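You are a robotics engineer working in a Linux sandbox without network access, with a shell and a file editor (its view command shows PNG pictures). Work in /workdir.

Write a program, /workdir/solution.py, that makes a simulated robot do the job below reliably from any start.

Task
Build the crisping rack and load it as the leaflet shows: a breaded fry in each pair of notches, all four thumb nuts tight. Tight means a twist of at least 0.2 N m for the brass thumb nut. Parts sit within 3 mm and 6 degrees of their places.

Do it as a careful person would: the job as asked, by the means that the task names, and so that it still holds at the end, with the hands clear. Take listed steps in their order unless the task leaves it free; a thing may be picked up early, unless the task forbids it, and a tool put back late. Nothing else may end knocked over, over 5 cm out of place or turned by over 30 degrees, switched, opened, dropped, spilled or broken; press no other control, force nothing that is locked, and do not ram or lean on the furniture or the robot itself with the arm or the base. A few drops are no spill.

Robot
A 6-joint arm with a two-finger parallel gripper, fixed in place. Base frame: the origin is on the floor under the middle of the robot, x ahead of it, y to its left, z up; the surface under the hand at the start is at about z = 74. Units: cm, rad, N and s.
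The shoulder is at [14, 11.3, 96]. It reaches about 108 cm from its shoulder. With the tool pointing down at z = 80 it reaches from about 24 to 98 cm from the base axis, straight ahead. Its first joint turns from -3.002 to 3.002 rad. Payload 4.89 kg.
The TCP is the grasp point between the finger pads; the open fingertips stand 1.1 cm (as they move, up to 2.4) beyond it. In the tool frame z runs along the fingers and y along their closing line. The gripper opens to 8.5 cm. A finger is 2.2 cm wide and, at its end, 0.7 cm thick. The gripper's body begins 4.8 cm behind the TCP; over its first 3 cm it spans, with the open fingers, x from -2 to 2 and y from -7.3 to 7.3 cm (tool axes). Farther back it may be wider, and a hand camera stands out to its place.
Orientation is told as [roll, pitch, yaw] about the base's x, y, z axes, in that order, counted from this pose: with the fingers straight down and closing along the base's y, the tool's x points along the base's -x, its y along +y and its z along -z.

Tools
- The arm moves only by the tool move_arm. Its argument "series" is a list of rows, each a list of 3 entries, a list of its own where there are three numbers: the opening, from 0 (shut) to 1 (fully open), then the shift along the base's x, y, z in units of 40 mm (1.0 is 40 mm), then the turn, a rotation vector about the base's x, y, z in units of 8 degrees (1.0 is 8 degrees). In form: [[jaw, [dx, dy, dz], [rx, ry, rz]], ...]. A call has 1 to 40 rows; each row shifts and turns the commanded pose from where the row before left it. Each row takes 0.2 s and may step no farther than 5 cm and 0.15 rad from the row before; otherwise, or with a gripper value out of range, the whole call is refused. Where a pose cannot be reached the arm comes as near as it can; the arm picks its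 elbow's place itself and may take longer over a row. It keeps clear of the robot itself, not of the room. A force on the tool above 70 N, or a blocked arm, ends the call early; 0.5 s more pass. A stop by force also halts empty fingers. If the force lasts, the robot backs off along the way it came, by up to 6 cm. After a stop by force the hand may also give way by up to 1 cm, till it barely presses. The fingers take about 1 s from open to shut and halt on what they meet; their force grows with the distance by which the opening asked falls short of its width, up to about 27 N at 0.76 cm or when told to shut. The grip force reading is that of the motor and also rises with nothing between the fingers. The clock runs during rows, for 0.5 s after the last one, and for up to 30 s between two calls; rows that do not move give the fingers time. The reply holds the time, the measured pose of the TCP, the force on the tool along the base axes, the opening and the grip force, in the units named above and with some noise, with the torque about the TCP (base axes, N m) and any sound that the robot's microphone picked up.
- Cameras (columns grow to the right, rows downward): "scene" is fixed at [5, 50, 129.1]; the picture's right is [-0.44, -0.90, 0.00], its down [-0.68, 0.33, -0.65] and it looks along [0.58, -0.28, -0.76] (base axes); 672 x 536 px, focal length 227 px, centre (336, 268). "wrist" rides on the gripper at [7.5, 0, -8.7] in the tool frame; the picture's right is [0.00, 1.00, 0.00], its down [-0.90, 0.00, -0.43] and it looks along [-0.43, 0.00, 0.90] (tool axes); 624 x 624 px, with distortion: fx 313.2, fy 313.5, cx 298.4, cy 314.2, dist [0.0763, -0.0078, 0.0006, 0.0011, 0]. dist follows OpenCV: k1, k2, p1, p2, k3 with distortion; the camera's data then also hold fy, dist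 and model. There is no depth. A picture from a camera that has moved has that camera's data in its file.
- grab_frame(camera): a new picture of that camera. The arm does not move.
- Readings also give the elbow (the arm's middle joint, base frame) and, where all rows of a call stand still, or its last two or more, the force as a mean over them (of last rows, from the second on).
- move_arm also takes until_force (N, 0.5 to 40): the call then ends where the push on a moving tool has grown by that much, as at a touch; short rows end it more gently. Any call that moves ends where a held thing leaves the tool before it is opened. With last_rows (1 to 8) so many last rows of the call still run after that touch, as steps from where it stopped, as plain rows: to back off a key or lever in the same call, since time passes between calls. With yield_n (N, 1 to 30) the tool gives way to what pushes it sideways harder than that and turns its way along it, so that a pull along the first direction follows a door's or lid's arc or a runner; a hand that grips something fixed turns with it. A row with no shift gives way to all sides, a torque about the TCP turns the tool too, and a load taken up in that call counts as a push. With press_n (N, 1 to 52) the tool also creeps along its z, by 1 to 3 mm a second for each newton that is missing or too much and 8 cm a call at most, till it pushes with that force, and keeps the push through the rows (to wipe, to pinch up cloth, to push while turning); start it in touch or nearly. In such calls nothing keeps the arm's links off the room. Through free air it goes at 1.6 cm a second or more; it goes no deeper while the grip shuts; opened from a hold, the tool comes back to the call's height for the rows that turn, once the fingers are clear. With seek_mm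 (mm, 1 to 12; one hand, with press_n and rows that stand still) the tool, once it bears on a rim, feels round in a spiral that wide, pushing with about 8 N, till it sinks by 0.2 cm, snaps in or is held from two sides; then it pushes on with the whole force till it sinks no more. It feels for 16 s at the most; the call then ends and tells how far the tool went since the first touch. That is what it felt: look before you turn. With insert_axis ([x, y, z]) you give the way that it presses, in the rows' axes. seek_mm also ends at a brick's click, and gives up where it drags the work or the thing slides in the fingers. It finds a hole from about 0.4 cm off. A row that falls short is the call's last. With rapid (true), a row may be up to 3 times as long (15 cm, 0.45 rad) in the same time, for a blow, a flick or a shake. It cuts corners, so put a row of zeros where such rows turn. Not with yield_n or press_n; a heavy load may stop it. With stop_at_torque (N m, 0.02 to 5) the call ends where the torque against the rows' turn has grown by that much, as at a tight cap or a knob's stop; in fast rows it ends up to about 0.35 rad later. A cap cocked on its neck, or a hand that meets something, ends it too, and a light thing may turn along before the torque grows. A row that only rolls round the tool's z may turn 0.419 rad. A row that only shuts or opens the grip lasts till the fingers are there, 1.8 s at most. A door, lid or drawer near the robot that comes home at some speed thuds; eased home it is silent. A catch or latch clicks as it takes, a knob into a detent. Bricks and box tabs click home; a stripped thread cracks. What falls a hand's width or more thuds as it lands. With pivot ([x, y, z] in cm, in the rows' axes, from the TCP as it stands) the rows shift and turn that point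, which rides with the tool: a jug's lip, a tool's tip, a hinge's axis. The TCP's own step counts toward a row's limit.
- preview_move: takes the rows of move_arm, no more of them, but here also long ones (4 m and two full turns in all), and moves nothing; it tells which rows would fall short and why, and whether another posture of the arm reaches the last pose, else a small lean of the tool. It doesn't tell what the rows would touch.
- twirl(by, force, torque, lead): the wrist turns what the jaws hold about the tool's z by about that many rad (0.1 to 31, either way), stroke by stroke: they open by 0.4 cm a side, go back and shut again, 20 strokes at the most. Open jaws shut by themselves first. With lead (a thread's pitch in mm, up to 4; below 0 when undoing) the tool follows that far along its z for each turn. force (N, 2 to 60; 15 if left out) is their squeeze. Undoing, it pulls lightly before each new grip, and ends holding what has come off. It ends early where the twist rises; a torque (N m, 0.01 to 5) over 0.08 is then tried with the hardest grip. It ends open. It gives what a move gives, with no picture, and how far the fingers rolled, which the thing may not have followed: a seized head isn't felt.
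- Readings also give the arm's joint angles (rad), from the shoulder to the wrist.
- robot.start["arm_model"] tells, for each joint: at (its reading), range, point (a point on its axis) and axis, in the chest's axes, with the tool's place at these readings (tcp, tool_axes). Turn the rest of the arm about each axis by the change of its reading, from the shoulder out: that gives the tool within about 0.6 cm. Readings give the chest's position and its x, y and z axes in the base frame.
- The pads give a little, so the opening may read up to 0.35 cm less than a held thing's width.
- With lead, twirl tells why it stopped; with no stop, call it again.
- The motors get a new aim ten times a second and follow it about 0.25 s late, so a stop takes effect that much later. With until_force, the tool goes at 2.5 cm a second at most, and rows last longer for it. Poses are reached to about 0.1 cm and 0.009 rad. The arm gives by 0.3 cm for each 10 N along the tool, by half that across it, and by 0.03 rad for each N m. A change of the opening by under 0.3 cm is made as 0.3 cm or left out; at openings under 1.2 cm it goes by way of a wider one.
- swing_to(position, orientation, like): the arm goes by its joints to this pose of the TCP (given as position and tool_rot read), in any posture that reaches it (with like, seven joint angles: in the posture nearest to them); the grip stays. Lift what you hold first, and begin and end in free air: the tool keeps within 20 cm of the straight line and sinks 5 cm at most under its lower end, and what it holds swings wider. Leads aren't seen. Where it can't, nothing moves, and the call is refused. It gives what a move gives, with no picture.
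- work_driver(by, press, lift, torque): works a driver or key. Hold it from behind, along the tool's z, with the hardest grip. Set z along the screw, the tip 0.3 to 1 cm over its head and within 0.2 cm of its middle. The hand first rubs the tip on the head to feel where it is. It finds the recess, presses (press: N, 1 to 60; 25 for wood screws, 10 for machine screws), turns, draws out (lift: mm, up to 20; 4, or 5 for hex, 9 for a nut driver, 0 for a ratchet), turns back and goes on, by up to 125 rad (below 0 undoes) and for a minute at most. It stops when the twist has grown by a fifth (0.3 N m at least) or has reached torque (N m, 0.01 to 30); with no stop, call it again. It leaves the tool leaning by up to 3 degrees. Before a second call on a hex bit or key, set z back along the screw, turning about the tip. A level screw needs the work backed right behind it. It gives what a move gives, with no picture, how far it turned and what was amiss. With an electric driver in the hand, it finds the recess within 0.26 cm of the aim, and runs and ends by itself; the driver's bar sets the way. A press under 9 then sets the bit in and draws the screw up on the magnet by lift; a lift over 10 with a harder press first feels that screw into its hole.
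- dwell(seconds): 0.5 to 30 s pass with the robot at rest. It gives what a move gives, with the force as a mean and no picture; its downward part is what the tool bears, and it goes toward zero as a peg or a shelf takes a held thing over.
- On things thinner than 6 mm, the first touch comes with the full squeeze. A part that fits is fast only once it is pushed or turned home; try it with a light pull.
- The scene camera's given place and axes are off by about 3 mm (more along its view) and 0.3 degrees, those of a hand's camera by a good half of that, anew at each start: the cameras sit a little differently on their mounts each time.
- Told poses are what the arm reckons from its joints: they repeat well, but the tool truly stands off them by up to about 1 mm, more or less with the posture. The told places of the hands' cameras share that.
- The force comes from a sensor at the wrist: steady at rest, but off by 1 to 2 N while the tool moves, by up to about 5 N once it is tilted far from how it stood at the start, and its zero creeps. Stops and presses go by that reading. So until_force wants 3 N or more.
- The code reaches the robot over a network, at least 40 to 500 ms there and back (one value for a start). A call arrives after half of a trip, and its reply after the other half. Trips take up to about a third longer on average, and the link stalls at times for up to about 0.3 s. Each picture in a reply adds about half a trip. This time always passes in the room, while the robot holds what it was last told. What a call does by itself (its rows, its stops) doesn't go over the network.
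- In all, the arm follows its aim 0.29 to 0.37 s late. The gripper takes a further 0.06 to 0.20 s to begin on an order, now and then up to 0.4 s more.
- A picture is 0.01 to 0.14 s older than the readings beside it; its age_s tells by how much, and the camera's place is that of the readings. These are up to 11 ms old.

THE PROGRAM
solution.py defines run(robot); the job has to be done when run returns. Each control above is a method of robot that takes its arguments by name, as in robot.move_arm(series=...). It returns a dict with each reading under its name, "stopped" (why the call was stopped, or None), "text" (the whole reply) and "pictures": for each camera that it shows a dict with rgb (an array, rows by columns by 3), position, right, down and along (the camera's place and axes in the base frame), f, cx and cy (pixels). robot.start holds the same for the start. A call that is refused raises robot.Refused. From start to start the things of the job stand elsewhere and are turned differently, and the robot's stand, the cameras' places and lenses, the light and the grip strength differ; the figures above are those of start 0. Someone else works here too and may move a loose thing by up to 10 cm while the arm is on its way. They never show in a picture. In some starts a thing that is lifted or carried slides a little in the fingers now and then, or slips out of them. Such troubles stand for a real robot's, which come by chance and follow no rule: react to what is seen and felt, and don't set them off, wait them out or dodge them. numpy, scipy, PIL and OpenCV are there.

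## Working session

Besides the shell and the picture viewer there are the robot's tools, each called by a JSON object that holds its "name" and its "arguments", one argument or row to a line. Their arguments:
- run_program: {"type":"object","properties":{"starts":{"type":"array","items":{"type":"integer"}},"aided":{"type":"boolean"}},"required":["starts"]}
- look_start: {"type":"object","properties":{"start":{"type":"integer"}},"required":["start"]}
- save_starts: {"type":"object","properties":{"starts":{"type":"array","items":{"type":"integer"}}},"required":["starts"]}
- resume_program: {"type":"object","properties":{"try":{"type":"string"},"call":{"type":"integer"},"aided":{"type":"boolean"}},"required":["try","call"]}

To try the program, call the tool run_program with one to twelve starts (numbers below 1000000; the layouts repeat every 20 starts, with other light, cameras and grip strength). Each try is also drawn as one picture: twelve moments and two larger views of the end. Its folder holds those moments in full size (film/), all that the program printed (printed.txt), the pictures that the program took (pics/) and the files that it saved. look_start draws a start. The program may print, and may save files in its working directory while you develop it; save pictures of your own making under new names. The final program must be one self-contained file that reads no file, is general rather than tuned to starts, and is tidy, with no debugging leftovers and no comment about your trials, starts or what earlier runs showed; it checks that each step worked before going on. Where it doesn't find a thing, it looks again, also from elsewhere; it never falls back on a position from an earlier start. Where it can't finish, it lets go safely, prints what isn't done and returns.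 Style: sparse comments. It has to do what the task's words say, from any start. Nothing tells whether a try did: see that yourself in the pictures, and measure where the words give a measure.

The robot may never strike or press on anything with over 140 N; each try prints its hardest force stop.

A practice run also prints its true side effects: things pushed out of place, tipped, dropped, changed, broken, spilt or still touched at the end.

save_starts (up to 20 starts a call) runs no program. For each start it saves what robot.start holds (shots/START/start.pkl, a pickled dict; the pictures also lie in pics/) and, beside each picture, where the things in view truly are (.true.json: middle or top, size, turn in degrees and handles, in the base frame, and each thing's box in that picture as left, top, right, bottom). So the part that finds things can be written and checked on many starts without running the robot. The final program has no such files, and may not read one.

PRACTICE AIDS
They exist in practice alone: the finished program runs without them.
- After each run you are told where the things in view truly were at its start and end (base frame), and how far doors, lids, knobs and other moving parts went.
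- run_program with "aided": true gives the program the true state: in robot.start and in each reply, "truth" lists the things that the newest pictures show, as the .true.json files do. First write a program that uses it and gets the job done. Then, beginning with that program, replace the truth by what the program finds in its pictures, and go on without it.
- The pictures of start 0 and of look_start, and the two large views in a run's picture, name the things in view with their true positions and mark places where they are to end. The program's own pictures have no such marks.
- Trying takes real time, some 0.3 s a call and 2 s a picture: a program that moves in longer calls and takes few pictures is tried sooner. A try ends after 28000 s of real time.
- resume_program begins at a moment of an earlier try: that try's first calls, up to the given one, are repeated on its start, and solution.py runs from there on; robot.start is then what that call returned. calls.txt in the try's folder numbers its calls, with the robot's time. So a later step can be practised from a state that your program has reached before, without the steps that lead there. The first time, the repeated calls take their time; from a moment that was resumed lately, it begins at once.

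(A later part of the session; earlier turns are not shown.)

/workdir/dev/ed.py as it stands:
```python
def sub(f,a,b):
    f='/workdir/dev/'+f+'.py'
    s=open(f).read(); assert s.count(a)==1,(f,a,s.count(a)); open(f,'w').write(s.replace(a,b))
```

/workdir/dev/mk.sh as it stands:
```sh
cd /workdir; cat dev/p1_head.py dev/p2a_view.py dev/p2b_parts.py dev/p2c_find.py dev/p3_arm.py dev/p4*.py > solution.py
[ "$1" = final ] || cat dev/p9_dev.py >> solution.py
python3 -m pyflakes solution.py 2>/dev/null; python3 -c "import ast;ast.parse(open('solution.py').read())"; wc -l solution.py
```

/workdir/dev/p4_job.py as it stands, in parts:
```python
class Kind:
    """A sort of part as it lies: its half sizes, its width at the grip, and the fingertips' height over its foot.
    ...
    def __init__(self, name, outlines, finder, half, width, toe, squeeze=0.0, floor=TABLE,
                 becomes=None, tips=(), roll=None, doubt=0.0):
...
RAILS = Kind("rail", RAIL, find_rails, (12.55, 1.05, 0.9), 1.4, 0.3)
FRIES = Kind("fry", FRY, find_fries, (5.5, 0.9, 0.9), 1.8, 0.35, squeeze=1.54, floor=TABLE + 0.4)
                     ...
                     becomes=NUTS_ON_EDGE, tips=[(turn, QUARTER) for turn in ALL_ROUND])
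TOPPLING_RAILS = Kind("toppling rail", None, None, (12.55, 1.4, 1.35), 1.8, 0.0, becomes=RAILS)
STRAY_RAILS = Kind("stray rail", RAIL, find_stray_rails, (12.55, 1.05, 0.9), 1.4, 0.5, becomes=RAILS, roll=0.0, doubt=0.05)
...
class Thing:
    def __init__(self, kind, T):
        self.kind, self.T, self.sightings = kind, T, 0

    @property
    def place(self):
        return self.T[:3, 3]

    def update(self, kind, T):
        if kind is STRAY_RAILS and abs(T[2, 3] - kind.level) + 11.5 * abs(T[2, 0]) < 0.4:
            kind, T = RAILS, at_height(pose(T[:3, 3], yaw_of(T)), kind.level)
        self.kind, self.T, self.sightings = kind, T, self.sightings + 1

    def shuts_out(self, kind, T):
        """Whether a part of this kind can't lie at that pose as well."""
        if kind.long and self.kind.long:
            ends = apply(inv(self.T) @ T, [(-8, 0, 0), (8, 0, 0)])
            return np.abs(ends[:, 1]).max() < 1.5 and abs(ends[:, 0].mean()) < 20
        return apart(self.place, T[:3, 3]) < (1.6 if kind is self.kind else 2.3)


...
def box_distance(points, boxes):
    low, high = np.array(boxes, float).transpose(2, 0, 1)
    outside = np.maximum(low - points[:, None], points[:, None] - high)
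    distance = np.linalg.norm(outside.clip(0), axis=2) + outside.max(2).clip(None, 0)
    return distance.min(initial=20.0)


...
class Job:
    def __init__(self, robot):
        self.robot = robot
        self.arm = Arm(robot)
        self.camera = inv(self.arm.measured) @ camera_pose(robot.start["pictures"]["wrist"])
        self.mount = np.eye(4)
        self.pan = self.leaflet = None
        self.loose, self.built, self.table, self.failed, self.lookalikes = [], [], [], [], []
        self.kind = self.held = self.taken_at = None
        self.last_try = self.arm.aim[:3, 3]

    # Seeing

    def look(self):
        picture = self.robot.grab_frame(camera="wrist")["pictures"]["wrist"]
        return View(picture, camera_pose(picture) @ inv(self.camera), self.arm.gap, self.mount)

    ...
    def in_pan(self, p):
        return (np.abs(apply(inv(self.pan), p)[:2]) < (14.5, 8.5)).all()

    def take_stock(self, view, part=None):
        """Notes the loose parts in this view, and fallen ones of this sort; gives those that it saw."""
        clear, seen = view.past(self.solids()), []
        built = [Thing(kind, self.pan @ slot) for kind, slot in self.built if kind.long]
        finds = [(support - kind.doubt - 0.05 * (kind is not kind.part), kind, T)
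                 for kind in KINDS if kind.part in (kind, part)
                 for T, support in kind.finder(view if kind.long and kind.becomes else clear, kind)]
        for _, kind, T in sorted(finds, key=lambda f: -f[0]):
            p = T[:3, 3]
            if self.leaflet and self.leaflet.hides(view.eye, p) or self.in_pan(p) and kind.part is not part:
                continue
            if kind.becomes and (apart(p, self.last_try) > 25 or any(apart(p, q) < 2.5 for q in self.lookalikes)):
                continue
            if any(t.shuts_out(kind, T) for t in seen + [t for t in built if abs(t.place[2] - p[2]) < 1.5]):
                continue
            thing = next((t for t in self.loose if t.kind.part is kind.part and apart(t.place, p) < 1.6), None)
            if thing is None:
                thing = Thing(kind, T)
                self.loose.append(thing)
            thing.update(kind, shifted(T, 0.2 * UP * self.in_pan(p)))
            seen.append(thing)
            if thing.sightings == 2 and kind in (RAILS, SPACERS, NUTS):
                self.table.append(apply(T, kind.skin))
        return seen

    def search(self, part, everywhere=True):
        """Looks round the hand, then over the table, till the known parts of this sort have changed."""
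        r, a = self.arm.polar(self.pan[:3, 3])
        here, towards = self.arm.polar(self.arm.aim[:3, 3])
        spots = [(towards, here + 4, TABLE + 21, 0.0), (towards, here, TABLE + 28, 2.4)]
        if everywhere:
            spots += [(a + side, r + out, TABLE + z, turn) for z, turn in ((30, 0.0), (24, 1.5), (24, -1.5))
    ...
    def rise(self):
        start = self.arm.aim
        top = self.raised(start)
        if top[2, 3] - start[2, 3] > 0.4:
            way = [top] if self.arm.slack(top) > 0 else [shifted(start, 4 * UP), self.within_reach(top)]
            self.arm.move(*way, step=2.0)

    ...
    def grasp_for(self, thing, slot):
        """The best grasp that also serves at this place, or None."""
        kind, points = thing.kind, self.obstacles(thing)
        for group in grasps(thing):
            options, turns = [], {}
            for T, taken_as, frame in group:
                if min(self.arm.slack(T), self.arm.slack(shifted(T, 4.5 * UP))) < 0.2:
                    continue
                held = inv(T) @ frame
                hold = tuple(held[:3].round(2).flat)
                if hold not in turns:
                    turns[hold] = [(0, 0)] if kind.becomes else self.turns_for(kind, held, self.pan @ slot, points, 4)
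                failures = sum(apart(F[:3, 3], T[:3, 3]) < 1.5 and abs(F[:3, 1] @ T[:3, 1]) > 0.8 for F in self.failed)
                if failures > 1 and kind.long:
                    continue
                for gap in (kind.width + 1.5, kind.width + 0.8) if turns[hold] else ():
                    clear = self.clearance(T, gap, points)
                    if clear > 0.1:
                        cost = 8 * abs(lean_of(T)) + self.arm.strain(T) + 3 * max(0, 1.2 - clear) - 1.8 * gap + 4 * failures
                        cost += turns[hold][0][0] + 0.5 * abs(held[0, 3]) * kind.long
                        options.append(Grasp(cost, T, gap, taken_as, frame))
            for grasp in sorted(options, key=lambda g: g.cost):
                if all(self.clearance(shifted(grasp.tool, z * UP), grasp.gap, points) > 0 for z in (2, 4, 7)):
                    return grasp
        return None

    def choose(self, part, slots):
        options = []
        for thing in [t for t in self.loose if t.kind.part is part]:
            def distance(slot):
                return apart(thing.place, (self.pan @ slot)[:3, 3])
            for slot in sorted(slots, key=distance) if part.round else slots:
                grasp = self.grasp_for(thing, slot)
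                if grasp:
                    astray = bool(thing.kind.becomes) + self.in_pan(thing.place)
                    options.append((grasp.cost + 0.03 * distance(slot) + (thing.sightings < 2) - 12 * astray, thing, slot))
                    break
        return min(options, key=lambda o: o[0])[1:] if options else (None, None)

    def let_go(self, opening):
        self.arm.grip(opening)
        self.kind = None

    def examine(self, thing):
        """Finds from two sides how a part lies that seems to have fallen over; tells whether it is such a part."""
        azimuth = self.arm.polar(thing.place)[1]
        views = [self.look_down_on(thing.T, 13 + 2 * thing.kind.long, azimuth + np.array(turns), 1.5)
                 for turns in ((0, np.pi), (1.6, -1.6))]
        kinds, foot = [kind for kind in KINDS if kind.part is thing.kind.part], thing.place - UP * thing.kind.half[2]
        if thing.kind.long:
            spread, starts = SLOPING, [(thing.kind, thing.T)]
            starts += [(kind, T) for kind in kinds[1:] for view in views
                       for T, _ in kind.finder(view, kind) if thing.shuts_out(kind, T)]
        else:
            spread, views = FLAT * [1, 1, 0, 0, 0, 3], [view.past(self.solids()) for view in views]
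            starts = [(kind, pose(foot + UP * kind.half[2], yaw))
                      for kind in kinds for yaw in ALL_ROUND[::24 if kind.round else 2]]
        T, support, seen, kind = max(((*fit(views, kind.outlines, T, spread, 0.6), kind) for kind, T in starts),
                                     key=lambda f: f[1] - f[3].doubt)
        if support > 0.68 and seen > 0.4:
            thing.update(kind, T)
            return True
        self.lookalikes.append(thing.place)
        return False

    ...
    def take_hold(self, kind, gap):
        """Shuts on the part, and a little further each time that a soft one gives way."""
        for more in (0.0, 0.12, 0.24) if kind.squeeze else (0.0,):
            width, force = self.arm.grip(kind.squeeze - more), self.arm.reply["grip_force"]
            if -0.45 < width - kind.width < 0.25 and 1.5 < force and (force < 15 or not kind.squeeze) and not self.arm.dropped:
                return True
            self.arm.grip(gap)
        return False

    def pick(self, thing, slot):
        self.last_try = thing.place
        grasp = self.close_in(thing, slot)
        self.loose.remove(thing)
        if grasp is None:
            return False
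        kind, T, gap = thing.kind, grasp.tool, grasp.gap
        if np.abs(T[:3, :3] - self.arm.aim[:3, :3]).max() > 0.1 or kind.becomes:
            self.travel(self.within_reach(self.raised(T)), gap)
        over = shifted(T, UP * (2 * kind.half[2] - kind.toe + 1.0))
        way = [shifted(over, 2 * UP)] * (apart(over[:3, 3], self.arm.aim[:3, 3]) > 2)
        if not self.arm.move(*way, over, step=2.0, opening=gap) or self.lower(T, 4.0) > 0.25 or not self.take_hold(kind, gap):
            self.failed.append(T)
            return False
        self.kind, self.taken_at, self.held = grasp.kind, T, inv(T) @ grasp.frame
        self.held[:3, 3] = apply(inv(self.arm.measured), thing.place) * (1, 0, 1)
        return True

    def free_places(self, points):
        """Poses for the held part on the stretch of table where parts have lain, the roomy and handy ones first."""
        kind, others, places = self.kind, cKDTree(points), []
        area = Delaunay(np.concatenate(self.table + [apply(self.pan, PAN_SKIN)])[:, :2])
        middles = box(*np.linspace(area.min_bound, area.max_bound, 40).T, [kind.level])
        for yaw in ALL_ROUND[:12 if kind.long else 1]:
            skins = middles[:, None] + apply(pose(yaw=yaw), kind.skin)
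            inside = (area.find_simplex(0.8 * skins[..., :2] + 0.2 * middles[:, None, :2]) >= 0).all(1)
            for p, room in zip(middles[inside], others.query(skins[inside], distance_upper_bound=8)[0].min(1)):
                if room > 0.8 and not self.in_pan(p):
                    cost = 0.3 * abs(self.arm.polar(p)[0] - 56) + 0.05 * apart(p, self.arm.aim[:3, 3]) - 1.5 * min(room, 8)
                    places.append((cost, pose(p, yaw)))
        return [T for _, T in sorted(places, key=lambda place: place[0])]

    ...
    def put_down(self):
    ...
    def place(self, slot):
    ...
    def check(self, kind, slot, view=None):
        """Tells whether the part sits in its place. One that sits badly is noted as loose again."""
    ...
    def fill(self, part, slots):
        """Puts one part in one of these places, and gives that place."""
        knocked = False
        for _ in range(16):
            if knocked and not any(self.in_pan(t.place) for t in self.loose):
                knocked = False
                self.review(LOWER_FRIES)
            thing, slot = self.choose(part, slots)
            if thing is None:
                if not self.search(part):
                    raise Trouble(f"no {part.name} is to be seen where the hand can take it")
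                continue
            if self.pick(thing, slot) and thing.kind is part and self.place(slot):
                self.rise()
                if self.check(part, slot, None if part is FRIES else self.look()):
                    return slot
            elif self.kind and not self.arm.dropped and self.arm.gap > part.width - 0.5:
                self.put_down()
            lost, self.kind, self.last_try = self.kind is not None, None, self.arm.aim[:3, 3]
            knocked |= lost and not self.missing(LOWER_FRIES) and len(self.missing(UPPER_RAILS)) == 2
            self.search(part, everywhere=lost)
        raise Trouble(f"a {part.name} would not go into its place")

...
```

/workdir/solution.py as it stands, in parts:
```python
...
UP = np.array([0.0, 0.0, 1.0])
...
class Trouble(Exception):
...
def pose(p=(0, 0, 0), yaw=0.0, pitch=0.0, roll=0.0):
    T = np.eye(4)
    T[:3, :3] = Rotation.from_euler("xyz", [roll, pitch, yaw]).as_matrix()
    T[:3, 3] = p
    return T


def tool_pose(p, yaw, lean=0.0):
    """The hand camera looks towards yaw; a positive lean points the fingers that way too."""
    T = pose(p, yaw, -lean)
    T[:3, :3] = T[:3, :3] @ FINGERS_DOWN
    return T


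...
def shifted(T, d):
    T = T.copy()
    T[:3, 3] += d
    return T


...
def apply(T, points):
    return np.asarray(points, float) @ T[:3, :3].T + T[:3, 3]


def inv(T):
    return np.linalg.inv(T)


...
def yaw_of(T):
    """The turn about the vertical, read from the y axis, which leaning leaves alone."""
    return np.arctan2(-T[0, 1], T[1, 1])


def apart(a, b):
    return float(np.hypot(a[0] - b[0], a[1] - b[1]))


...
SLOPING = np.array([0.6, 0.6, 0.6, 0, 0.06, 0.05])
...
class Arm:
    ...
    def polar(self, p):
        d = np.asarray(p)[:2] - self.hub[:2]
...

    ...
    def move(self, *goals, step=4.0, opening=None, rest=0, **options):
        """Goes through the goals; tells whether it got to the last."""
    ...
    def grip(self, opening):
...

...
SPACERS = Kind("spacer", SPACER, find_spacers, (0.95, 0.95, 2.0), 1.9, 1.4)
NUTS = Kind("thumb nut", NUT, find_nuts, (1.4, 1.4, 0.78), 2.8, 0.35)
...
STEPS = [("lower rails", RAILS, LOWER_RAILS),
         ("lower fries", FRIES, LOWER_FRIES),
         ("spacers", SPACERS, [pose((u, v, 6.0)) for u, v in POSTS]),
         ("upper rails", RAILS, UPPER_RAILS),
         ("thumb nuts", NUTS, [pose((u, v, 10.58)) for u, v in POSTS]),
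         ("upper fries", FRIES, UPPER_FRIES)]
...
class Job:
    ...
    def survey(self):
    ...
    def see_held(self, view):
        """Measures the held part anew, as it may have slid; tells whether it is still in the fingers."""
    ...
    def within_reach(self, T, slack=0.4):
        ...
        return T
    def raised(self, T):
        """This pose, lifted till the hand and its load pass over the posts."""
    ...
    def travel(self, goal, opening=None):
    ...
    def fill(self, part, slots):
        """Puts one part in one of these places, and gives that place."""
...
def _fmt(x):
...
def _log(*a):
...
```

```bash
cd /workdir; cat > /tmp/e.py <<'E'
exec(open('/workdir/dev/ed.py').read())
sub('p4_job','''Kind("toppling rail", None, None, (12.55, 1.4, 1.35), 1.8, 0.0, becomes=RAILS)''','''Kind("toppling rail", None, None, (12.55, 1.4, 1.35), 2.2, 0.6, becomes=RAILS, roll=0.0)''')
sub('p4_job','''    def __init__(self, kind, T):
        self.kind, self.T, self.sightings = kind, T, 0
''','''    def __init__(self, kind, T, late=False):
        self.kind, self.T, self.late, self.sightings = kind, T, late, 0
''')
sub('p4_job','''    def update(self, kind, T):
        if kind is STRAY_RAILS''','''    def update(self, kind, T):
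        roll = np.arctan2(T[2, 1], T[2, 2])
        kind, T = TOPPLING_RAILS if abs(roll) > 0.3 else kind, T @ pose(roll=-roll)
        if kind is STRAY_RAILS''')
sub('p4_job','''        return apart(self.place, T[:3, 3]) < (1.6 if kind is self.kind else 2.3)''',
'''        return kind.long == self.kind.long and apart(self.place, T[:3, 3]) < (1.6 if kind is self.kind else 2.3)''')
sub('p4_job','''        self.last_try = self.arm.aim[:3, 3]

    # Seeing''','''        self.handled = collections.defaultdict(list)

    # Seeing''')
sub('p4_job','''            if kind.becomes and (apart(p, self.last_try) > 25 or any(apart(p, q) < 2.5 for q in self.lookalikes)):
                continue
''','''            if kind.becomes and (all(apart(p, q) > 25 for q in self.handled[part]) or any(apart(p, q) < 2.5 for q in self.lookalikes)):
                continue
''')
sub('p4_job','''                thing = Thing(kind, T)
                self.loose.append(thing)''','''                thing = Thing(kind, T, late=kind.part is part)
                self.loose.append(thing)''')
sub('p4_job','''[(0, 0)] if kind.becomes else''','''[(0, 0)] if kind.becomes or slot is None else''')
sub('p4_job','''if failures > 1 and kind.long:''','''if failures > 1 and kind is not FRIES:''')
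sub('p4_job','''                    astray = bool(thing.kind.becomes) + self.in_pan(thing.place)
''','''                    astray = bool(thing.kind.becomes) + self.in_pan(thing.place) + 0.4 * thing.late
''')
sub('p4_job','''    def let_go(self, opening):''','''    def in_the_way(self, part):
        """A loose thing that lies close to a part of this sort and that the hand can take, or None."""
        for wanted, thing in itertools.permutations(self.loose, 2):
            if wanted.kind.part is part and thing.kind is not FRIES:
                between = box_distance(apply(inv(wanted.T) @ thing.T, thing.kind.skin), [np.outer(wanted.kind.half, (-1, 1))])
                if between < 2.0 and self.grasp_for(thing, None):
                    return thing
        return None

    def let_go(self, opening):''')
sub('p4_job','''            spread, starts = SLOPING, [(thing.kind, thing.T)]
            starts += [(kind, T) for kind in kinds[1:] for view in views
                       for T, _ in kind.finder(view, kind) if thing.shuts_out(kind, T)]
''','''            spread, starts = SLOPING + [0, 0, 0, 0.3, 0, 0], [(kind, thing.T) for kind in kinds[1:]]
            starts += [(kind, T) for kind in kinds[1:] for view in views
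                       for T, _ in kind.finder(view, kind) if thing.shuts_out(kind, T)]
            starts = [(kind, T @ pose(yaw=yaw, roll=roll)) for kind, T in starts for yaw in (0, np.pi) for roll in (0, -0.7, 0.7)]
''')
sub('p4_job','''key=lambda f: f[1] - f[3].doubt)''','''key=lambda f: f[1] - f[3].doubt - 0.05 * abs(f[0][2, 1]))''')
sub('p4_job','''            if -0.45 < width - kind.width < 0.25 and 1.5 < force and (force < 15 or not kind.squeeze) and not self.arm.dropped:
''','''            fits = (-1.2 if kind is TOPPLING_RAILS else -0.45) < width - kind.width < 0.25
            if fits and 1.5 < force and (force < 15 or not kind.squeeze) and not self.arm.dropped:
''')
sub('p4_job','''        self.last_try = thing.place
''','''        self.handled[thing.kind.part].append(thing.place)
''')
sub('p4_job','''if room > 0.8 and not self.in_pan(p):''','''if room > 2.0 + kind.long and not self.in_pan(p):''')
sub('p4_job','''            if thing is None:
                if not self.search(part):
                    raise Trouble(f"no {part.name} is to be seen where the hand can take it")
                continue
            if self.pick(thing, slot) and thing.kind is part and self.place(slot):
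                self.rise()
                if self.check(part, slot, None if part is FRIES else self.look()):
                    return slot
            elif self.kind and not self.arm.dropped and self.arm.gap > part.width - 0.5:
                self.put_down()
            lost, self.kind, self.last_try = self.kind is not None, None, self.arm.aim[:3, 3]
''','''            if thing is None:
                if self.search(part):
                    continue
                thing, self.failed = self.in_the_way(part), []
                if thing is None:
                    raise Trouble(f"no {part.name} is to be seen where the hand can take it")
            if self.pick(thing, slot) and slot is not None and thing.kind is part and self.place(slot):
                self.rise()
                if self.check(part, slot, None if part is FRIES else self.look()):
                    return slot
            elif self.kind and not self.arm.dropped and self.arm.gap > 0.9:
                self.put_down()
            lost, self.kind = self.kind is not None, None
            self.handled[thing.kind.part].append(self.arm.aim[:3, 3])
''')
sub('p4_job','''            self.search(part, everywhere=lost)''','''            self.search(thing.kind.part, everywhere=lost)''')
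E
python3 /tmp/e.py; sh dev/mk.sh; grep -n "last_try\|\.spots" solution.py; sed -n '/def put_down/,/def line_up/p;/def fill/,/def missing/p' dev/p4_job.py
```

```text
1580 solution.py
    def put_down(self):
        for goal in self.resting_poses():
            self.travel(self.within_reach(self.raised(goal)))
            if not self.arm.dropped and self.arm.move(shifted(goal, 5 * UP), step=2.0):
                if self.lower(shifted(goal, -0.3 * UP), 3.5) < 0.9:
                    break
            if self.arm.dropped:
                break
        if self.kind is TOPPLING_RAILS:
            # The lower finger slides out level from under the rail, and the upper one draws it over.
            self.let_go(self.arm.gap + 0.5)
            self.arm.move(shifted(self.arm.aim, 0.2 * UP - 2.5 * unit(self.arm.aim[:3, 2] * (1, 1, 0))), step=0.4)
        else:
            self.let_go(self.arm.gap + 0.8)
        self.arm.move(self.arm.aim @ pose((0, 0, -4)), step=1.0)

    def line_up(self, slot, turn):
    def fill(self, part, slots):
        """Puts one part in one of these places, and gives that place."""
        knocked = False
        for _ in range(16):
            if knocked and not any(self.in_pan(t.place) for t in self.loose):
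                knocked = False
                self.review(LOWER_FRIES)
            thing, slot = self.choose(part, slots)
            if thing is None:
                if self.search(part):
                    continue
                thing, self.failed = self.in_the_way(part), []
                if thing is None:
                    raise Trouble(f"no {part.name} is to be seen where the hand can take it")
            if self.pick(thing, slot) and slot is not None and thing.kind is part and self.place(slot):
                self.rise()
                if self.check(part, slot, None if part is FRIES else self.look()):
                    return slot
            elif self.kind and not self.arm.dropped and self.arm.gap > 0.9:
                self.put_down()
            lost, self.kind = self.kind is not None, None
            self.handled[thing.kind.part].append(self.arm.aim[:3, 3])
            knocked |= lost and not self.missing(LOWER_FRIES) and len(self.missing(UPPER_RAILS)) == 2
            self.search(thing.kind.part, everywhere=lost)
        raise Trouble(f"a {part.name} would not go into its place")

    def missing(self, slots):
```

```bash
cd /workdir; cat > dev/exp9.py <<'E'

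_st = {}
def _place(job, slot):
    rng = _st.setdefault('rng', np.random.default_rng(int(abs(job.robot.start["position"][0]) * 1000) + SEED))
    if _st.pop('drop', False):
        start = job.arm.aim
        T = shifted(start, UP * rng.uniform(5, 12)) @ pose(roll=rng.uniform(-0.7, 0.7), pitch=rng.uniform(-0.5, 0.5))
        if rng.random() < 0.25:
            job.rise()
            T = job.raised(job.within_reach(tool_pose(apply(job.pan, (rng.uniform(-13, 13), rng.uniform(-8, 8), 9)), job.arm.polar(job.pan[:3, 3])[1])))
            job.travel(T)
        else:
            job.arm.move(shifted(start, 4 * UP), T, step=2.0)
        job.arm.grip(5.0)
        here = job.arm.aim
        job.arm.move(tool_pose(here[:3, 3] + 3 * UP, yaw_of(here)))
        job.arm.grip(0.0)
        _log('DROP', job.kind.name)
        return False
    _log('GOT', _fmt(job.taken_at))
    job.rise(); job.see_held(job.look())
    job.put_down()
    job.search(_st['part'], everywhere=False)
    for t in job.loose: t.late = False
    return True
Job.place = _place
Job.check = lambda *a: True
def _build(job):
    job.survey()
    for part in (NUTS, SPACERS, NUTS, SPACERS, NUTS):
        _st['drop'], _st['part'] = True, part
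        job.fill(part, STEPS[4 if part is NUTS else 2][2])
    job.search(NUTS)
    for t in job.loose: _log('END', _fmt(t))
Job.build = _build
SEED = 1
E
cat > dev/rec3.py <<'E'
import sys,re,glob
for f in sorted(glob.glob(f'/workdir/runs/{sys.argv[1]}_*/log.txt')):
    s=f.split('/')[3].split('start')[1]
    if len(sys.argv)>2 and s not in sys.argv[2:]: continue
    out=[]; inpd=False; end=[]
    for l in open(f):
        l=l.strip()
        if l.startswith('DROP'): out.append('\n  DROP '+l[5:]+':')
        m=re.match(r'> pick (\D+)<(\S+) (\S+)',l)
        if m: out.append('%s(%.0f,%.0f)'%(m[1],float(m[2]),float(m[3])))
        if l.startswith('< pick -> False'): out.append('(x)')
        if l.startswith('= examine') and 'False' in l: out.append('(ex)')
        if l.startswith('> put_down'): inpd=True
        if l.startswith('< put_down'): inpd=False
        if inpd and l.startswith('= lower'): out.append('[%s]'%l.split()[-1])
        if 'left the tool' in l: out.append('SLIP')
        if l.startswith('GOT'): out.append('GOT')
        if l.startswith('< search') and 'True} -> False' in l: out.append('NOTFOUND')
        if l.startswith('END'): end.append(l[4:].split('<')[0])
        if 'Traceback' in l: out.append('CRASH')
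    print(s,' '.join(out)); print('  END',{k:end.count(k) for k in set(end)})
E
sh dev/mk.sh; cat dev/exp9.py >> solution.py
```

```text
1580 solution.py
```

{"name": "run_program", "arguments": {
  "starts": [1,3,6,7,10,12,16,19],
  "aided": true
}}

```text
start 1: the program ran to its end; ended at 601 s after 250 calls; force stops 0; side effects: none; picture: runs/029_start1/film.png
truly, at the start (base frame, cm): drip pan middle [66.2, 23.1, 79.6], turned -48.0 degrees; notched rail middle [31.4, 33.1, 74.9], turned -49.0 degrees; rack spacer middle [60.9, 57.9, 76.0], turned 13.0 degrees; notched rail middle [35.8, 37.9, 74.9], turned -43.0 degrees; rack spacer middle [48.9, 60.3, 76.0], turned 57.0 degrees; notched rail middle [39.4, 43.7, 74.9], turned -42.0 degrees; rack spacer middle [54.1, 47.0, 76.0], turned -26.0 degrees; notched rail middle [46.7, 47.1, 74.9], turned -46.0 degrees; rack spacer middle [68.4, 45.5, 76.0], turned 164.0 degrees; breaded fry middle [79.7, 2.7, 75.3], turned -43.0 degrees; breaded fry middle [83.4, -0.9, 75.3], turned -47.0 degrees; breaded fry middle [87.1, -4.6, 75.3], turned -44.0 degrees; breaded fry middle [90.8, -8.2, 75.3], turned -48.0 degrees; breaded fry middle [89.1, 12.3, 75.3], turned -46.0 degrees; breaded fry middle [92.8, 8.6, 75.3], turned -42.0 degrees; breaded fry middle [96.5, 5.0, 75.3], turned -47.0 degrees
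truly, at the end (base frame, cm): 
Not done: 2 of the lower rails, 4 of the lower fries, 4 of the spacers, 2 of the upper rails, 4 of the thumb nuts, 4 of the upper fries

start 3: the program ran to its end; ended at 609 s after 270 calls; force stops 0; side effects: none; picture: runs/029_start3/film.png
truly, at the start (base frame, cm): drip pan middle [71.0, 26.3, 79.6], turned -44.0 degrees; notched rail middle [42.4, 30.0, 74.9], turned -43.0 degrees; rack spacer middle [61.2, 49.7, 76.0], turned 111.0 degrees; notched rail middle [29.6, 35.3, 74.9], turned 142.0 degrees; rack spacer middle [36.2, 44.0, 76.0], turned 129.0 degrees; notched rail middle [76.7, 43.8, 74.9], turned -47.0 degrees; rack spacer middle [68.9, 45.3, 76.0], turned -118.0 degrees; notched rail middle [47.4, 44.0, 74.9], turned -53.0 degrees; rack spacer middle [57.5, 53.1, 76.0], turned -42.0 degrees; breaded fry middle [80.3, -2.9, 75.3], turned -30.0 degrees; breaded fry middle [84.8, -5.7, 75.3], turned -34.0 degrees; breaded fry middle [89.2, -8.4, 75.3], turned -31.0 degrees; breaded fry middle [93.6, -11.2, 75.3], turned -35.0 degrees; breaded fry middle [87.4, 8.4, 75.3], turned -33.0 degrees; breaded fry middle [91.8, 5.7, 75.3], turned -29.0 degrees; breaded fry middle [96.3, 2.9, 75.3], turned -34.0 degrees
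truly, at the end (base frame, cm): drip pan middle [71.0, 26.3, 79.6], turned -44.0 degrees; notched rail middle [42.4, 30.0, 74.9], turned -43.0 degrees; rack spacer middle [56.9, 44.1, 76.0], turned 142.0 degrees; notched rail middle [29.6, 35.3, 74.9], turned 142.0 degrees; rack spacer middle [36.2, 44.0, 76.0], turned 129.0 degrees; notched rail middle [76.7, 43.8, 74.9], turned -47.0 degrees; rack spacer middle [51.7, 35.7, 74.9], turned -146.0 degrees; notched rail middle [47.5, 44.0, 74.9], turned -52.0 degrees; rack spacer middle [57.5, 53.1, 76.0], turned -42.0 degrees; breaded fry middle [80.3, -2.9, 75.3], turned -30.0 degrees; breaded fry middle [84.8, -5.7, 75.3], turned -34.0 degrees; breaded fry middle [89.2, -8.4, 75.3], turned -31.0 degrees; breaded fry middle [93.6, -11.2, 75.3], turned -35.0 degrees; breaded fry middle [87.4, 8.4, 75.3], turned -33.0 degrees; breaded fry middle [91.8, 5.7, 75.3], turned -29.0 degrees; breaded fry middle [96.3, 2.9, 75.3], turned -34.0 degrees
Not done: 2 of the lower rails, 4 of the lower fries, 4 of the spacers, 2 of the upper rails, 4 of the thumb nuts, 4 of the upper fries

start 6: the program ran to its end; ended at 399 s after 205 calls; force stops 0; side effects: none; picture: runs/029_start6/film.png
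truly, at the start (base frame, cm): drip pan middle [68.8, 38.0, 79.6], turned -47.0 degrees; notched rail middle [32.0, 41.8, 74.9], turned -46.0 degrees; rack spacer middle [48.1, 62.9, 76.0], turned 64.0 degrees; notched rail middle [33.8, 46.7, 74.9], turned -47.0 degrees; rack spacer middle [45.5, 68.3, 76.0], turned 52.0 degrees; notched rail middle [38.0, 53.5, 74.9], turned -42.0 degrees; rack spacer middle [46.0, 54.3, 76.0], turned -92.0 degrees; notched rail middle [33.5, 32.6, 74.9], turned -42.0 degrees; rack spacer middle [55.3, 58.7, 76.0], turned -70.0 degrees; breaded fry middle [75.0, 10.6, 75.3], turned -48.0 degrees; breaded fry middle [78.3, 6.6, 75.3], turned -52.0 degrees; breaded fry middle [81.7, 2.6, 75.3], turned -49.0 degrees; breaded fry middle [85.0, -1.4, 75.3], turned -53.0 degrees; breaded fry middle [85.2, 19.2, 75.3], turned -51.0 degrees; breaded fry middle [88.6, 15.2, 75.3], turned -47.0 degrees; breaded fry middle [91.9, 11.3, 75.3], turned -52.0 degrees
truly, at the end (base frame, cm): 
Not done: 2 of the lower rails, 4 of the lower fries, 4 of the spacers, 2 of the upper rails, 4 of the thumb nuts, 4 of the upper fries

start 7: the program ran to its end; ended at 559 s after 240 calls; force stops 0; side effects: none; picture: runs/029_start7/film.png
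truly, at the start (base frame, cm): drip pan middle [73.0, 32.3, 79.6], turned -45.0 degrees; notched rail middle [36.9, 39.4, 74.9], turned -39.0 degrees; rack spacer middle [62.0, 71.6, 76.0], turned -45.0 degrees; notched rail middle [44.3, 45.3, 74.9], turned -45.0 degrees; rack spacer middle [55.8, 55.4, 76.0], turned -125.0 degrees; notched rail middle [47.3, 50.0, 74.9], turned -42.0 degrees; rack spacer middle [71.9, 51.0, 76.0], turned -90.0 degrees; notched rail middle [50.8, 53.5, 74.9], turned -44.0 degrees; rack spacer middle [78.4, 44.0, 76.0], turned -35.0 degrees; breaded fry middle [87.0, 9.2, 75.3], turned -51.0 degrees; breaded fry middle [90.2, 5.1, 75.3], turned -55.0 degrees; breaded fry middle [93.3, 0.9, 75.3], turned -52.0 degrees; breaded fry middle [96.5, -3.2, 75.3], turned -56.0 degrees; breaded fry middle [97.7, 17.3, 75.3], turned -54.0 degrees; breaded fry middle [100.8, 13.2, 75.3], turned -50.0 degrees; breaded fry middle [104.0, 9.0, 75.3], turned -55.0 degrees
truly, at the end (base frame, cm): drip pan middle [73.0, 32.3, 79.6], turned -45.0 degrees; notched rail middle [36.9, 39.4, 74.9], turned -39.0 degrees; rack spacer middle [62.0, 71.6, 76.0], turned -45.0 degrees; notched rail middle [44.3, 45.3, 74.9], turned -45.0 degrees; rack spacer middle [55.8, 55.4, 76.0], turned -125.0 degrees; notched rail middle [47.3, 50.0, 74.9], turned -42.0 degrees; rack spacer middle [53.4, 30.2, 76.0], turned 133.0 degrees; notched rail middle [50.8, 53.5, 74.9], turned -44.0 degrees; rack spacer middle [78.8, 41.7, 74.9], turned 30.0 degrees; breaded fry middle [87.0, 9.2, 75.3], turned -51.0 degrees; breaded fry middle [90.2, 5.1, 75.3], turned -55.0 degrees; breaded fry middle [93.3, 0.9, 75.3], turned -52.0 degrees; breaded fry middle [96.5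, -3.2, 75.3], turned -56.0 degrees; breaded fry middle [97.7, 17.3, 75.3], turned -54.0 degrees; breaded fry middle [100.8, 13.2, 75.3], turned -50.0 degrees; breaded fry middle [104.0, 9.0, 75.3], turned -55.0 degrees
Not done: 2 of the lower rails, 4 of the lower fries, 4 of the spacers, 2 of the upper rails, 4 of the thumb nuts, 4 of the upper fries

start 10: the program ran to its end; ended at 569 s after 239 calls; force stops 0; side effects: none; picture: runs/029_start10/film.png
truly, at the start (base frame, cm): drip pan middle [57.9, 25.0, 79.6], turned -45.0 degrees; notched rail middle [22.8, 30.7, 74.9], turned -57.0 degrees; rack spacer middle [29.1, 53.7, 76.0], turned -154.0 degrees; notched rail middle [27.1, 38.3, 74.9], turned -36.0 degrees; rack spacer middle [46.8, 11.4, 76.0], turned 68.0 degrees; notched rail middle [32.5, 42.6, 74.9], turned -45.0 degrees; rack spacer middle [51.9, 45.3, 76.0], turned 76.0 degrees; notched rail middle [53.8, 50.5, 74.9], turned 133.0 degrees; rack spacer middle [44.9, 39.5, 76.0], turned -42.0 degrees; breaded fry middle [71.8, -1.6, 75.3], turned -34.0 degrees; breaded fry middle [76.0, -4.6, 75.3], turned -38.0 degrees; breaded fry middle [80.2, -7.7, 75.3], turned -35.0 degrees; breaded fry middle [84.4, -10.8, 75.3], turned -39.0 degrees; breaded fry middle [79.7, 9.2, 75.3], turned -37.0 degrees; breaded fry middle [83.9, 6.2, 75.3], turned -33.0 degrees; breaded fry middle [88.1, 3.1, 75.3], turned -38.0 degrees
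truly, at the end (base frame, cm): drip pan middle [57.9, 25.0, 79.6], turned -45.0 degrees; notched rail middle [22.8, 30.7, 74.9], turned -57.0 degrees; rack spacer middle [29.1, 53.7, 76.0], turned -154.0 degrees; notched rail middle [27.1, 38.3, 74.9], turned -36.0 degrees; rack spacer middle [46.8, 11.4, 76.0], turned 68.0 degrees; notched rail middle [32.5, 42.6, 74.9], turned -45.0 degrees; rack spacer middle [49.6, 45.6, 76.0], turned 97.0 degrees; notched rail middle [53.8, 50.5, 74.9], turned 133.0 degrees; rack spacer middle [43.1, 42.7, 76.0], turned -52.0 degrees; breaded fry middle [71.8, -1.6, 75.3], turned -34.0 degrees; breaded fry middle [76.0, -4.6, 75.3], turned -38.0 degrees; breaded fry middle [80.2, -7.7, 75.3], turned -35.0 degrees; breaded fry middle [84.4, -10.8, 75.3], turned -39.0 degrees; breaded fry middle [79.7, 9.2, 75.3], turned -37.0 degrees; breaded fry middle [83.9, 6.2, 75.3], turned -33.0 degrees; breaded fry middle [88.1, 3.1, 75.3], turned -38.0 degrees
Not done: 2 of the lower rails, 4 of the lower fries, 4 of the spacers, 2 of the upper rails, 4 of the thumb nuts, 4 of the upper fries

start 12: the program ran to its end; ended at 577 s after 267 calls; force stops 0; side effects: none; picture: runs/029_start12/film.png
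truly, at the start (base frame, cm): drip pan middle [52.3, 24.0, 79.6], turned -45.0 degrees; notched rail middle [16.3, 39.2, 74.9], turned 5.0 degrees; rack spacer middle [40.9, 66.8, 76.0], turned 28.0 degrees; notched rail middle [43.7, 54.6, 74.9], turned 144.0 degrees; rack spacer middle [60.1, 35.3, 76.0], turned -125.0 degrees; notched rail middle [35.6, 21.7, 74.9], turned 135.0 degrees; rack spacer middle [38.7, 49.4, 76.0], turned -49.0 degrees; notched rail middle [32.8, 48.7, 74.9], turned -48.0 degrees; rack spacer middle [34.0, 54.0, 76.0], turned -149.0 degrees; breaded fry middle [65.5, 1.6, 75.3], turned -50.0 degrees; breaded fry middle [68.6, -2.5, 75.3], turned -54.0 degrees; breaded fry middle [71.8, -6.6, 75.3], turned -51.0 degrees; breaded fry middle [75.0, -10.7, 75.3], turned -55.0 degrees; breaded fry middle [76.1, 9.8, 75.3], turned -53.0 degrees; breaded fry middle [79.3, 5.7, 75.3], turned -49.0 degrees; breaded fry middle [82.4, 1.5, 75.3], turned -54.0 degrees
truly, at the end (base frame, cm): 
Not done: 2 of the lower rails, 4 of the lower fries, 4 of the spacers, 2 of the upper rails, 4 of the thumb nuts, 4 of the upper fries

start 16: the program ran to its end; ended at 371 s after 187 calls; force stops 0; side effects: none; picture: runs/029_start16/film.png
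truly, at the start (base frame, cm): drip pan middle [65.9, 23.7, 79.6], turned -44.0 degrees; notched rail middle [29.2, 29.4, 74.9], turned -43.0 degrees; rack spacer middle [57.6, 57.8, 76.0], turned 37.0 degrees; notched rail middle [34.1, 36.2, 74.9], turned 147.0 degrees; rack spacer middle [60.0, 60.9, 76.0], turned -127.0 degrees; notched rail middle [41.6, 41.9, 74.9], turned -43.0 degrees; rack spacer middle [52.8, 56.3, 76.0], turned -109.0 degrees; notched rail middle [47.2, 48.6, 74.9], turned -40.0 degrees; rack spacer middle [67.0, 41.7, 76.0], turned 95.0 degrees; breaded fry middle [78.3, 0.7, 75.3], turned -46.0 degrees; breaded fry middle [81.8, -3.2, 75.3], turned -50.0 degrees; breaded fry middle [85.3, -7.1, 75.3], turned -47.0 degrees; breaded fry middle [88.7, -10.9, 75.3], turned -51.0 degrees; breaded fry middle [88.3, 9.6, 75.3], turned -49.0 degrees; breaded fry middle [91.8, 5.7, 75.3], turned -45.0 degrees; breaded fry middle [95.2, 1.9, 75.3], turned -50.0 degrees
truly, at the end (base frame, cm): drip pan middle [65.9, 23.7, 79.6], turned -44.0 degrees; notched rail middle [29.2, 29.4, 74.9], turned -43.0 degrees; rack spacer middle [57.6, 57.8, 76.0], turned 37.0 degrees; notched rail middle [34.1, 36.2, 74.9], turned 147.0 degrees; rack spacer middle [60.0, 60.9, 76.0], turned -127.0 degrees; notched rail middle [41.6, 41.9, 74.9], turned -43.0 degrees; rack spacer middle [52.8, 56.3, 76.0], turned -109.0 degrees; notched rail middle [47.2, 48.6, 74.9], turned -40.0 degrees; rack spacer middle [58.7, 10.0, 76.0], turned -81.0 degrees; breaded fry middle [78.3, 0.7, 75.3], turned -46.0 degrees; breaded fry middle [81.8, -3.2, 75.3], turned -50.0 degrees; breaded fry middle [85.3, -7.1, 75.3], turned -47.0 degrees; breaded fry middle [88.7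, -10.9, 75.3], turned -51.0 degrees; breaded fry middle [88.3, 9.6, 75.3], turned -49.0 degrees; breaded fry middle [91.8, 5.7, 75.3], turned -45.0 degrees; breaded fry middle [95.2, 1.9, 75.3], turned -50.0 degrees
Not done: 2 of the lower rails, 4 of the lower fries, 4 of the spacers, 2 of the upper rails, 4 of the thumb nuts, 4 of the upper fries

start 19: the program ran to its end; ended at 511 s after 252 calls; force stops 0; side effects: none; picture: runs/029_start19/film.png
truly, at the start (base frame, cm): drip pan middle [58.1, -23.6, 79.6], turned -87.0 degrees; notched rail middle [41.9, 3.0, 74.9], turned -88.0 degrees; rack spacer middle [77.4, 18.3, 76.0], turned 41.0 degrees; notched rail middle [47.0, 5.5, 74.9], turned -91.0 degrees; rack spacer middle [66.2, -4.6, 76.0], turned -162.0 degrees; notched rail middle [51.8, 8.3, 74.9], turned 87.0 degrees; rack spacer middle [81.7, 4.9, 76.0], turned 34.0 degrees; notched rail middle [61.7, 7.1, 74.9], turned -89.0 degrees; rack spacer middle [37.0, 8.6, 76.0], turned -75.0 degrees; breaded fry middle [52.6, -50.8, 75.3], turned -93.0 degrees; breaded fry middle [52.1, -56.0, 75.3], turned -97.0 degrees; breaded fry middle [51.6, -61.1, 75.3], turned -94.0 degrees; breaded fry middle [51.2, -66.3, 75.3], turned -98.0 degrees; breaded fry middle [65.9, -52.0, 75.3], turned -96.0 degrees; breaded fry middle [65.5, -57.2, 75.3], turned -92.0 degrees; breaded fry middle [65.0, -62.3, 75.3], turned -97.0 degrees
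truly, at the end (base frame, cm): drip pan middle [58.1, -23.6, 79.6], turned -87.0 degrees; notched rail middle [41.9, 3.0, 74.9], turned -88.0 degrees; rack spacer middle [77.4, 18.3, 76.0], turned 41.0 degrees; notched rail middle [47.0, 5.5, 74.9], turned -91.0 degrees; rack spacer middle [65.6, -9.3, 76.7], turned 176.0 degrees; notched rail middle [51.8, 8.3, 74.9], turned 87.0 degrees; rack spacer middle [81.7, 4.9, 76.0], turned 34.0 degrees; notched rail middle [61.7, 7.1, 74.9], turned -89.0 degrees; rack spacer middle [71.9, 8.8, 76.0], turned -171.0 degrees; breaded fry middle [52.6, -50.8, 75.3], turned -93.0 degrees; breaded fry middle [52.1, -56.0, 75.3], turned -97.0 degrees; breaded fry middle [51.6, -61.1, 75.3], turned -94.0 degrees; breaded fry middle [51.2, -66.3, 75.3], turned -98.0 degrees; breaded fry middle [65.9, -52.0, 75.3], turned -96.0 degrees; breaded fry middle [65.5, -57.2, 75.3], turned -92.0 degrees; breaded fry middle [65.0, -62.3, 75.3], turned -97.0 degrees
Not done: 2 of the lower rails, 4 of the lower fries, 4 of the spacers, 2 of the upper rails, 4 of the thumb nuts, 4 of the upper fries
```

```bash
cd /workdir; python3 dev/rec3.py 029
```

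```text
1 thumb nut(59,45) 
  DROP thumb nut: thumb nut(58,43) GOT [0.31] spacer(68,45) 
  DROP spacer: fallen spacer(65,43) [0.28] fallen spacer(62,46) [0.34] spacer(62,46) GOT [0.27] thumb nut(78,29) 
  DROP thumb nut: upturned nut(83,32) [0.00] nut on edge(60,10) (x) nut on edge(52,9) [0.27] thumb nut(59,10) GOT [0.31] spacer(54,47) 
  DROP spacer: spacer(62,46) GOT [0.27] thumb nut(48,19) 
  DROP thumb nut: thumb nut(62,23) GOT [0.12]
  END {'fry': 8, 'rail': 4, 'thumb nut': 4, 'nut on edge': 1, 'fallen spacer': 1, 'spacer': 3}
10 thumb nut(77,25) 
  DROP thumb nut: thumb nut(74,19) GOT [0.29] spacer(45,40) 
  DROP spacer: fallen spacer(40,43) [0.37] spacer(43,43) GOT [0.32] thumb nut(56,5) 
  DROP thumb nut: nut on edge(66,4) (x) nut on edge(45,7) GOT [0.32] spacer(52,45) 
  DROP spacer: fallen spacer(55,28) [0.24] spacer(49,46) GOT [0.38] nut on edge(66,4) (x) nut on edge(66,4) (x) nut on edge(66,4) (x) thumb nut(56,5) 
  DROP thumb nut: thumb nut(56,6) GOT [0.34]
  END {'fry': 8, 'rail': 4, 'nut on edge': 5, 'thumb nut': 3, 'spacer': 4}
12 thumb nut(67,29) 
  DROP thumb nut: thumb nut(68,29) GOT [0.32] spacer(60,35) 
  DROP spacer: fallen spacer(64,33) [0.22] spacer(64,34) GOT [0.26] thumb nut(45,45) 
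  DROP thumb nut: thumb nut(45,31) (ex) (x) thumb nut(45,31) (x) thumb nut(45,31) (x) thumb nut(53,7) GOT [0.30] spacer(39,50) 
  DROP spacer: fallen spacer(67,14) [0.35] spacer(34,36) GOT [0.28] thumb nut(45,45) 
  DROP thumb nut: thumb nut(47,47) GOT [0.31]
  END {'rail': 4, 'thumb nut': 4, 'fry': 8, 'spacer': 4}
16 thumb nut(46,23) 
  DROP thumb nut: thumb nut(68,26) GOT [0.09] spacer(67,42) 
  DROP spacer: spacer(68,22) GOT [0.00] thumb nut(61,49) 
  DROP thumb nut: thumb nut(60,47) GOT [0.29] spacer(59,10) 
  DROP spacer: fallen spacer(68,28) [0.27] fallen spacer(53,57) (ex) (x) spacer(59,10) GOT [0.32] thumb nut(47,19) 
  DROP thumb nut: thumb nut(52,22) GOT [0.23]
  END {'fry': 8, 'rail': 4, 'leaning nut': 1, 'thumb nut': 3, 'nut on edge': 1, 'spacer': 4}
19 thumb nut(41,-16) 
  DROP thumb nut: upturned nut(42,-21) [0.30] nut on edge(41,-22) [0.36] nut on edge(38,-44) GOT [0.32] spacer(37,9) 
  DROP spacer: fallen spacer(37,13) [0.33] spacer(72,9) GOT [0.29] thumb nut(44,-33) 
  DROP thumb nut: thumb nut(44,-32) GOT [0.33] spacer(66,-5) 
  DROP spacer: spacer(72,9) GOT [0.28] thumb nut(40,-22) 
  DROP thumb nut: upturned nut(42,-17) [0.29] nut on edge(41,-22) [0.39] nut on edge(64,-42) GOT [0.26]
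  END {'fry': 8, 'rail': 4, 'nut on edge': 3, 'thumb nut': 3, 'fallen spacer': 1, 'spacer': 3}
3 thumb nut(88,29) 
  DROP thumb nut: nut on edge(85,27) [0.25] nut on edge(44,37) [0.36] nut on edge(51,17) GOT [0.27] spacer(69,45) 
  DROP spacer: spacer(65,31) GOT [0.22] thumb nut(58,18) 
  DROP thumb nut: nut on edge(38,24) [0.29] nut on edge(55,16) [0.29] thumb nut(55,16) GOT [0.32] spacer(50,32) 
  DROP spacer: spacer(61,50) GOT [0.33] thumb nut(44,37) 
  DROP thumb nut: thumb nut(55,16) GOT [0.35]
  END {'fry': 8, 'rail': 4, 'nut on edge': 3, 'thumb nut': 3, 'fallen spacer': 1, 'spacer': 3}
6 thumb nut(56,32) 
  DROP thumb nut: thumb nut(55,30) GOT [0.29] spacer(55,59) 
  DROP spacer: spacer(67,46) GOT [0.23] thumb nut(54,32) 
  DROP thumb nut: thumb nut(67,45) GOT [0.12] spacer(49,38) 
  DROP spacer: fallen spacer(50,39) [0.30] spacer(49,36) GOT [0.31] thumb nut(60,28) 
  DROP thumb nut: thumb nut(59,29) GOT [0.22]
  END {'fry': 8, 'rail': 4, 'nut on edge': 2, 'thumb nut': 4, 'spacer': 4}
7 thumb nut(89,35) 
  DROP thumb nut: thumb nut(53,30) GOT [0.26] spacer(72,51) 
  DROP spacer: fallen spacer(68,56) [0.43] spacer(54,30) GOT [0.34] thumb nut(69,18) 
  DROP thumb nut: thumb nut(69,11) GOT [0.28] spacer(79,44) 
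  DROP spacer: spacer(54,30) GOT [0.41] leaning nut(65,17) [0.34] thumb nut(65,17) 
  DROP thumb nut: upturned nut(70,16) [0.25] nut on edge(65,17) [0.40] thumb nut(65,17) GOT [0.39]
  END {'fry': 8, 'rail': 4, 'nut on edge': 7, 'thumb nut': 3, 'fallen spacer': 1, 'spacer': 3}
```

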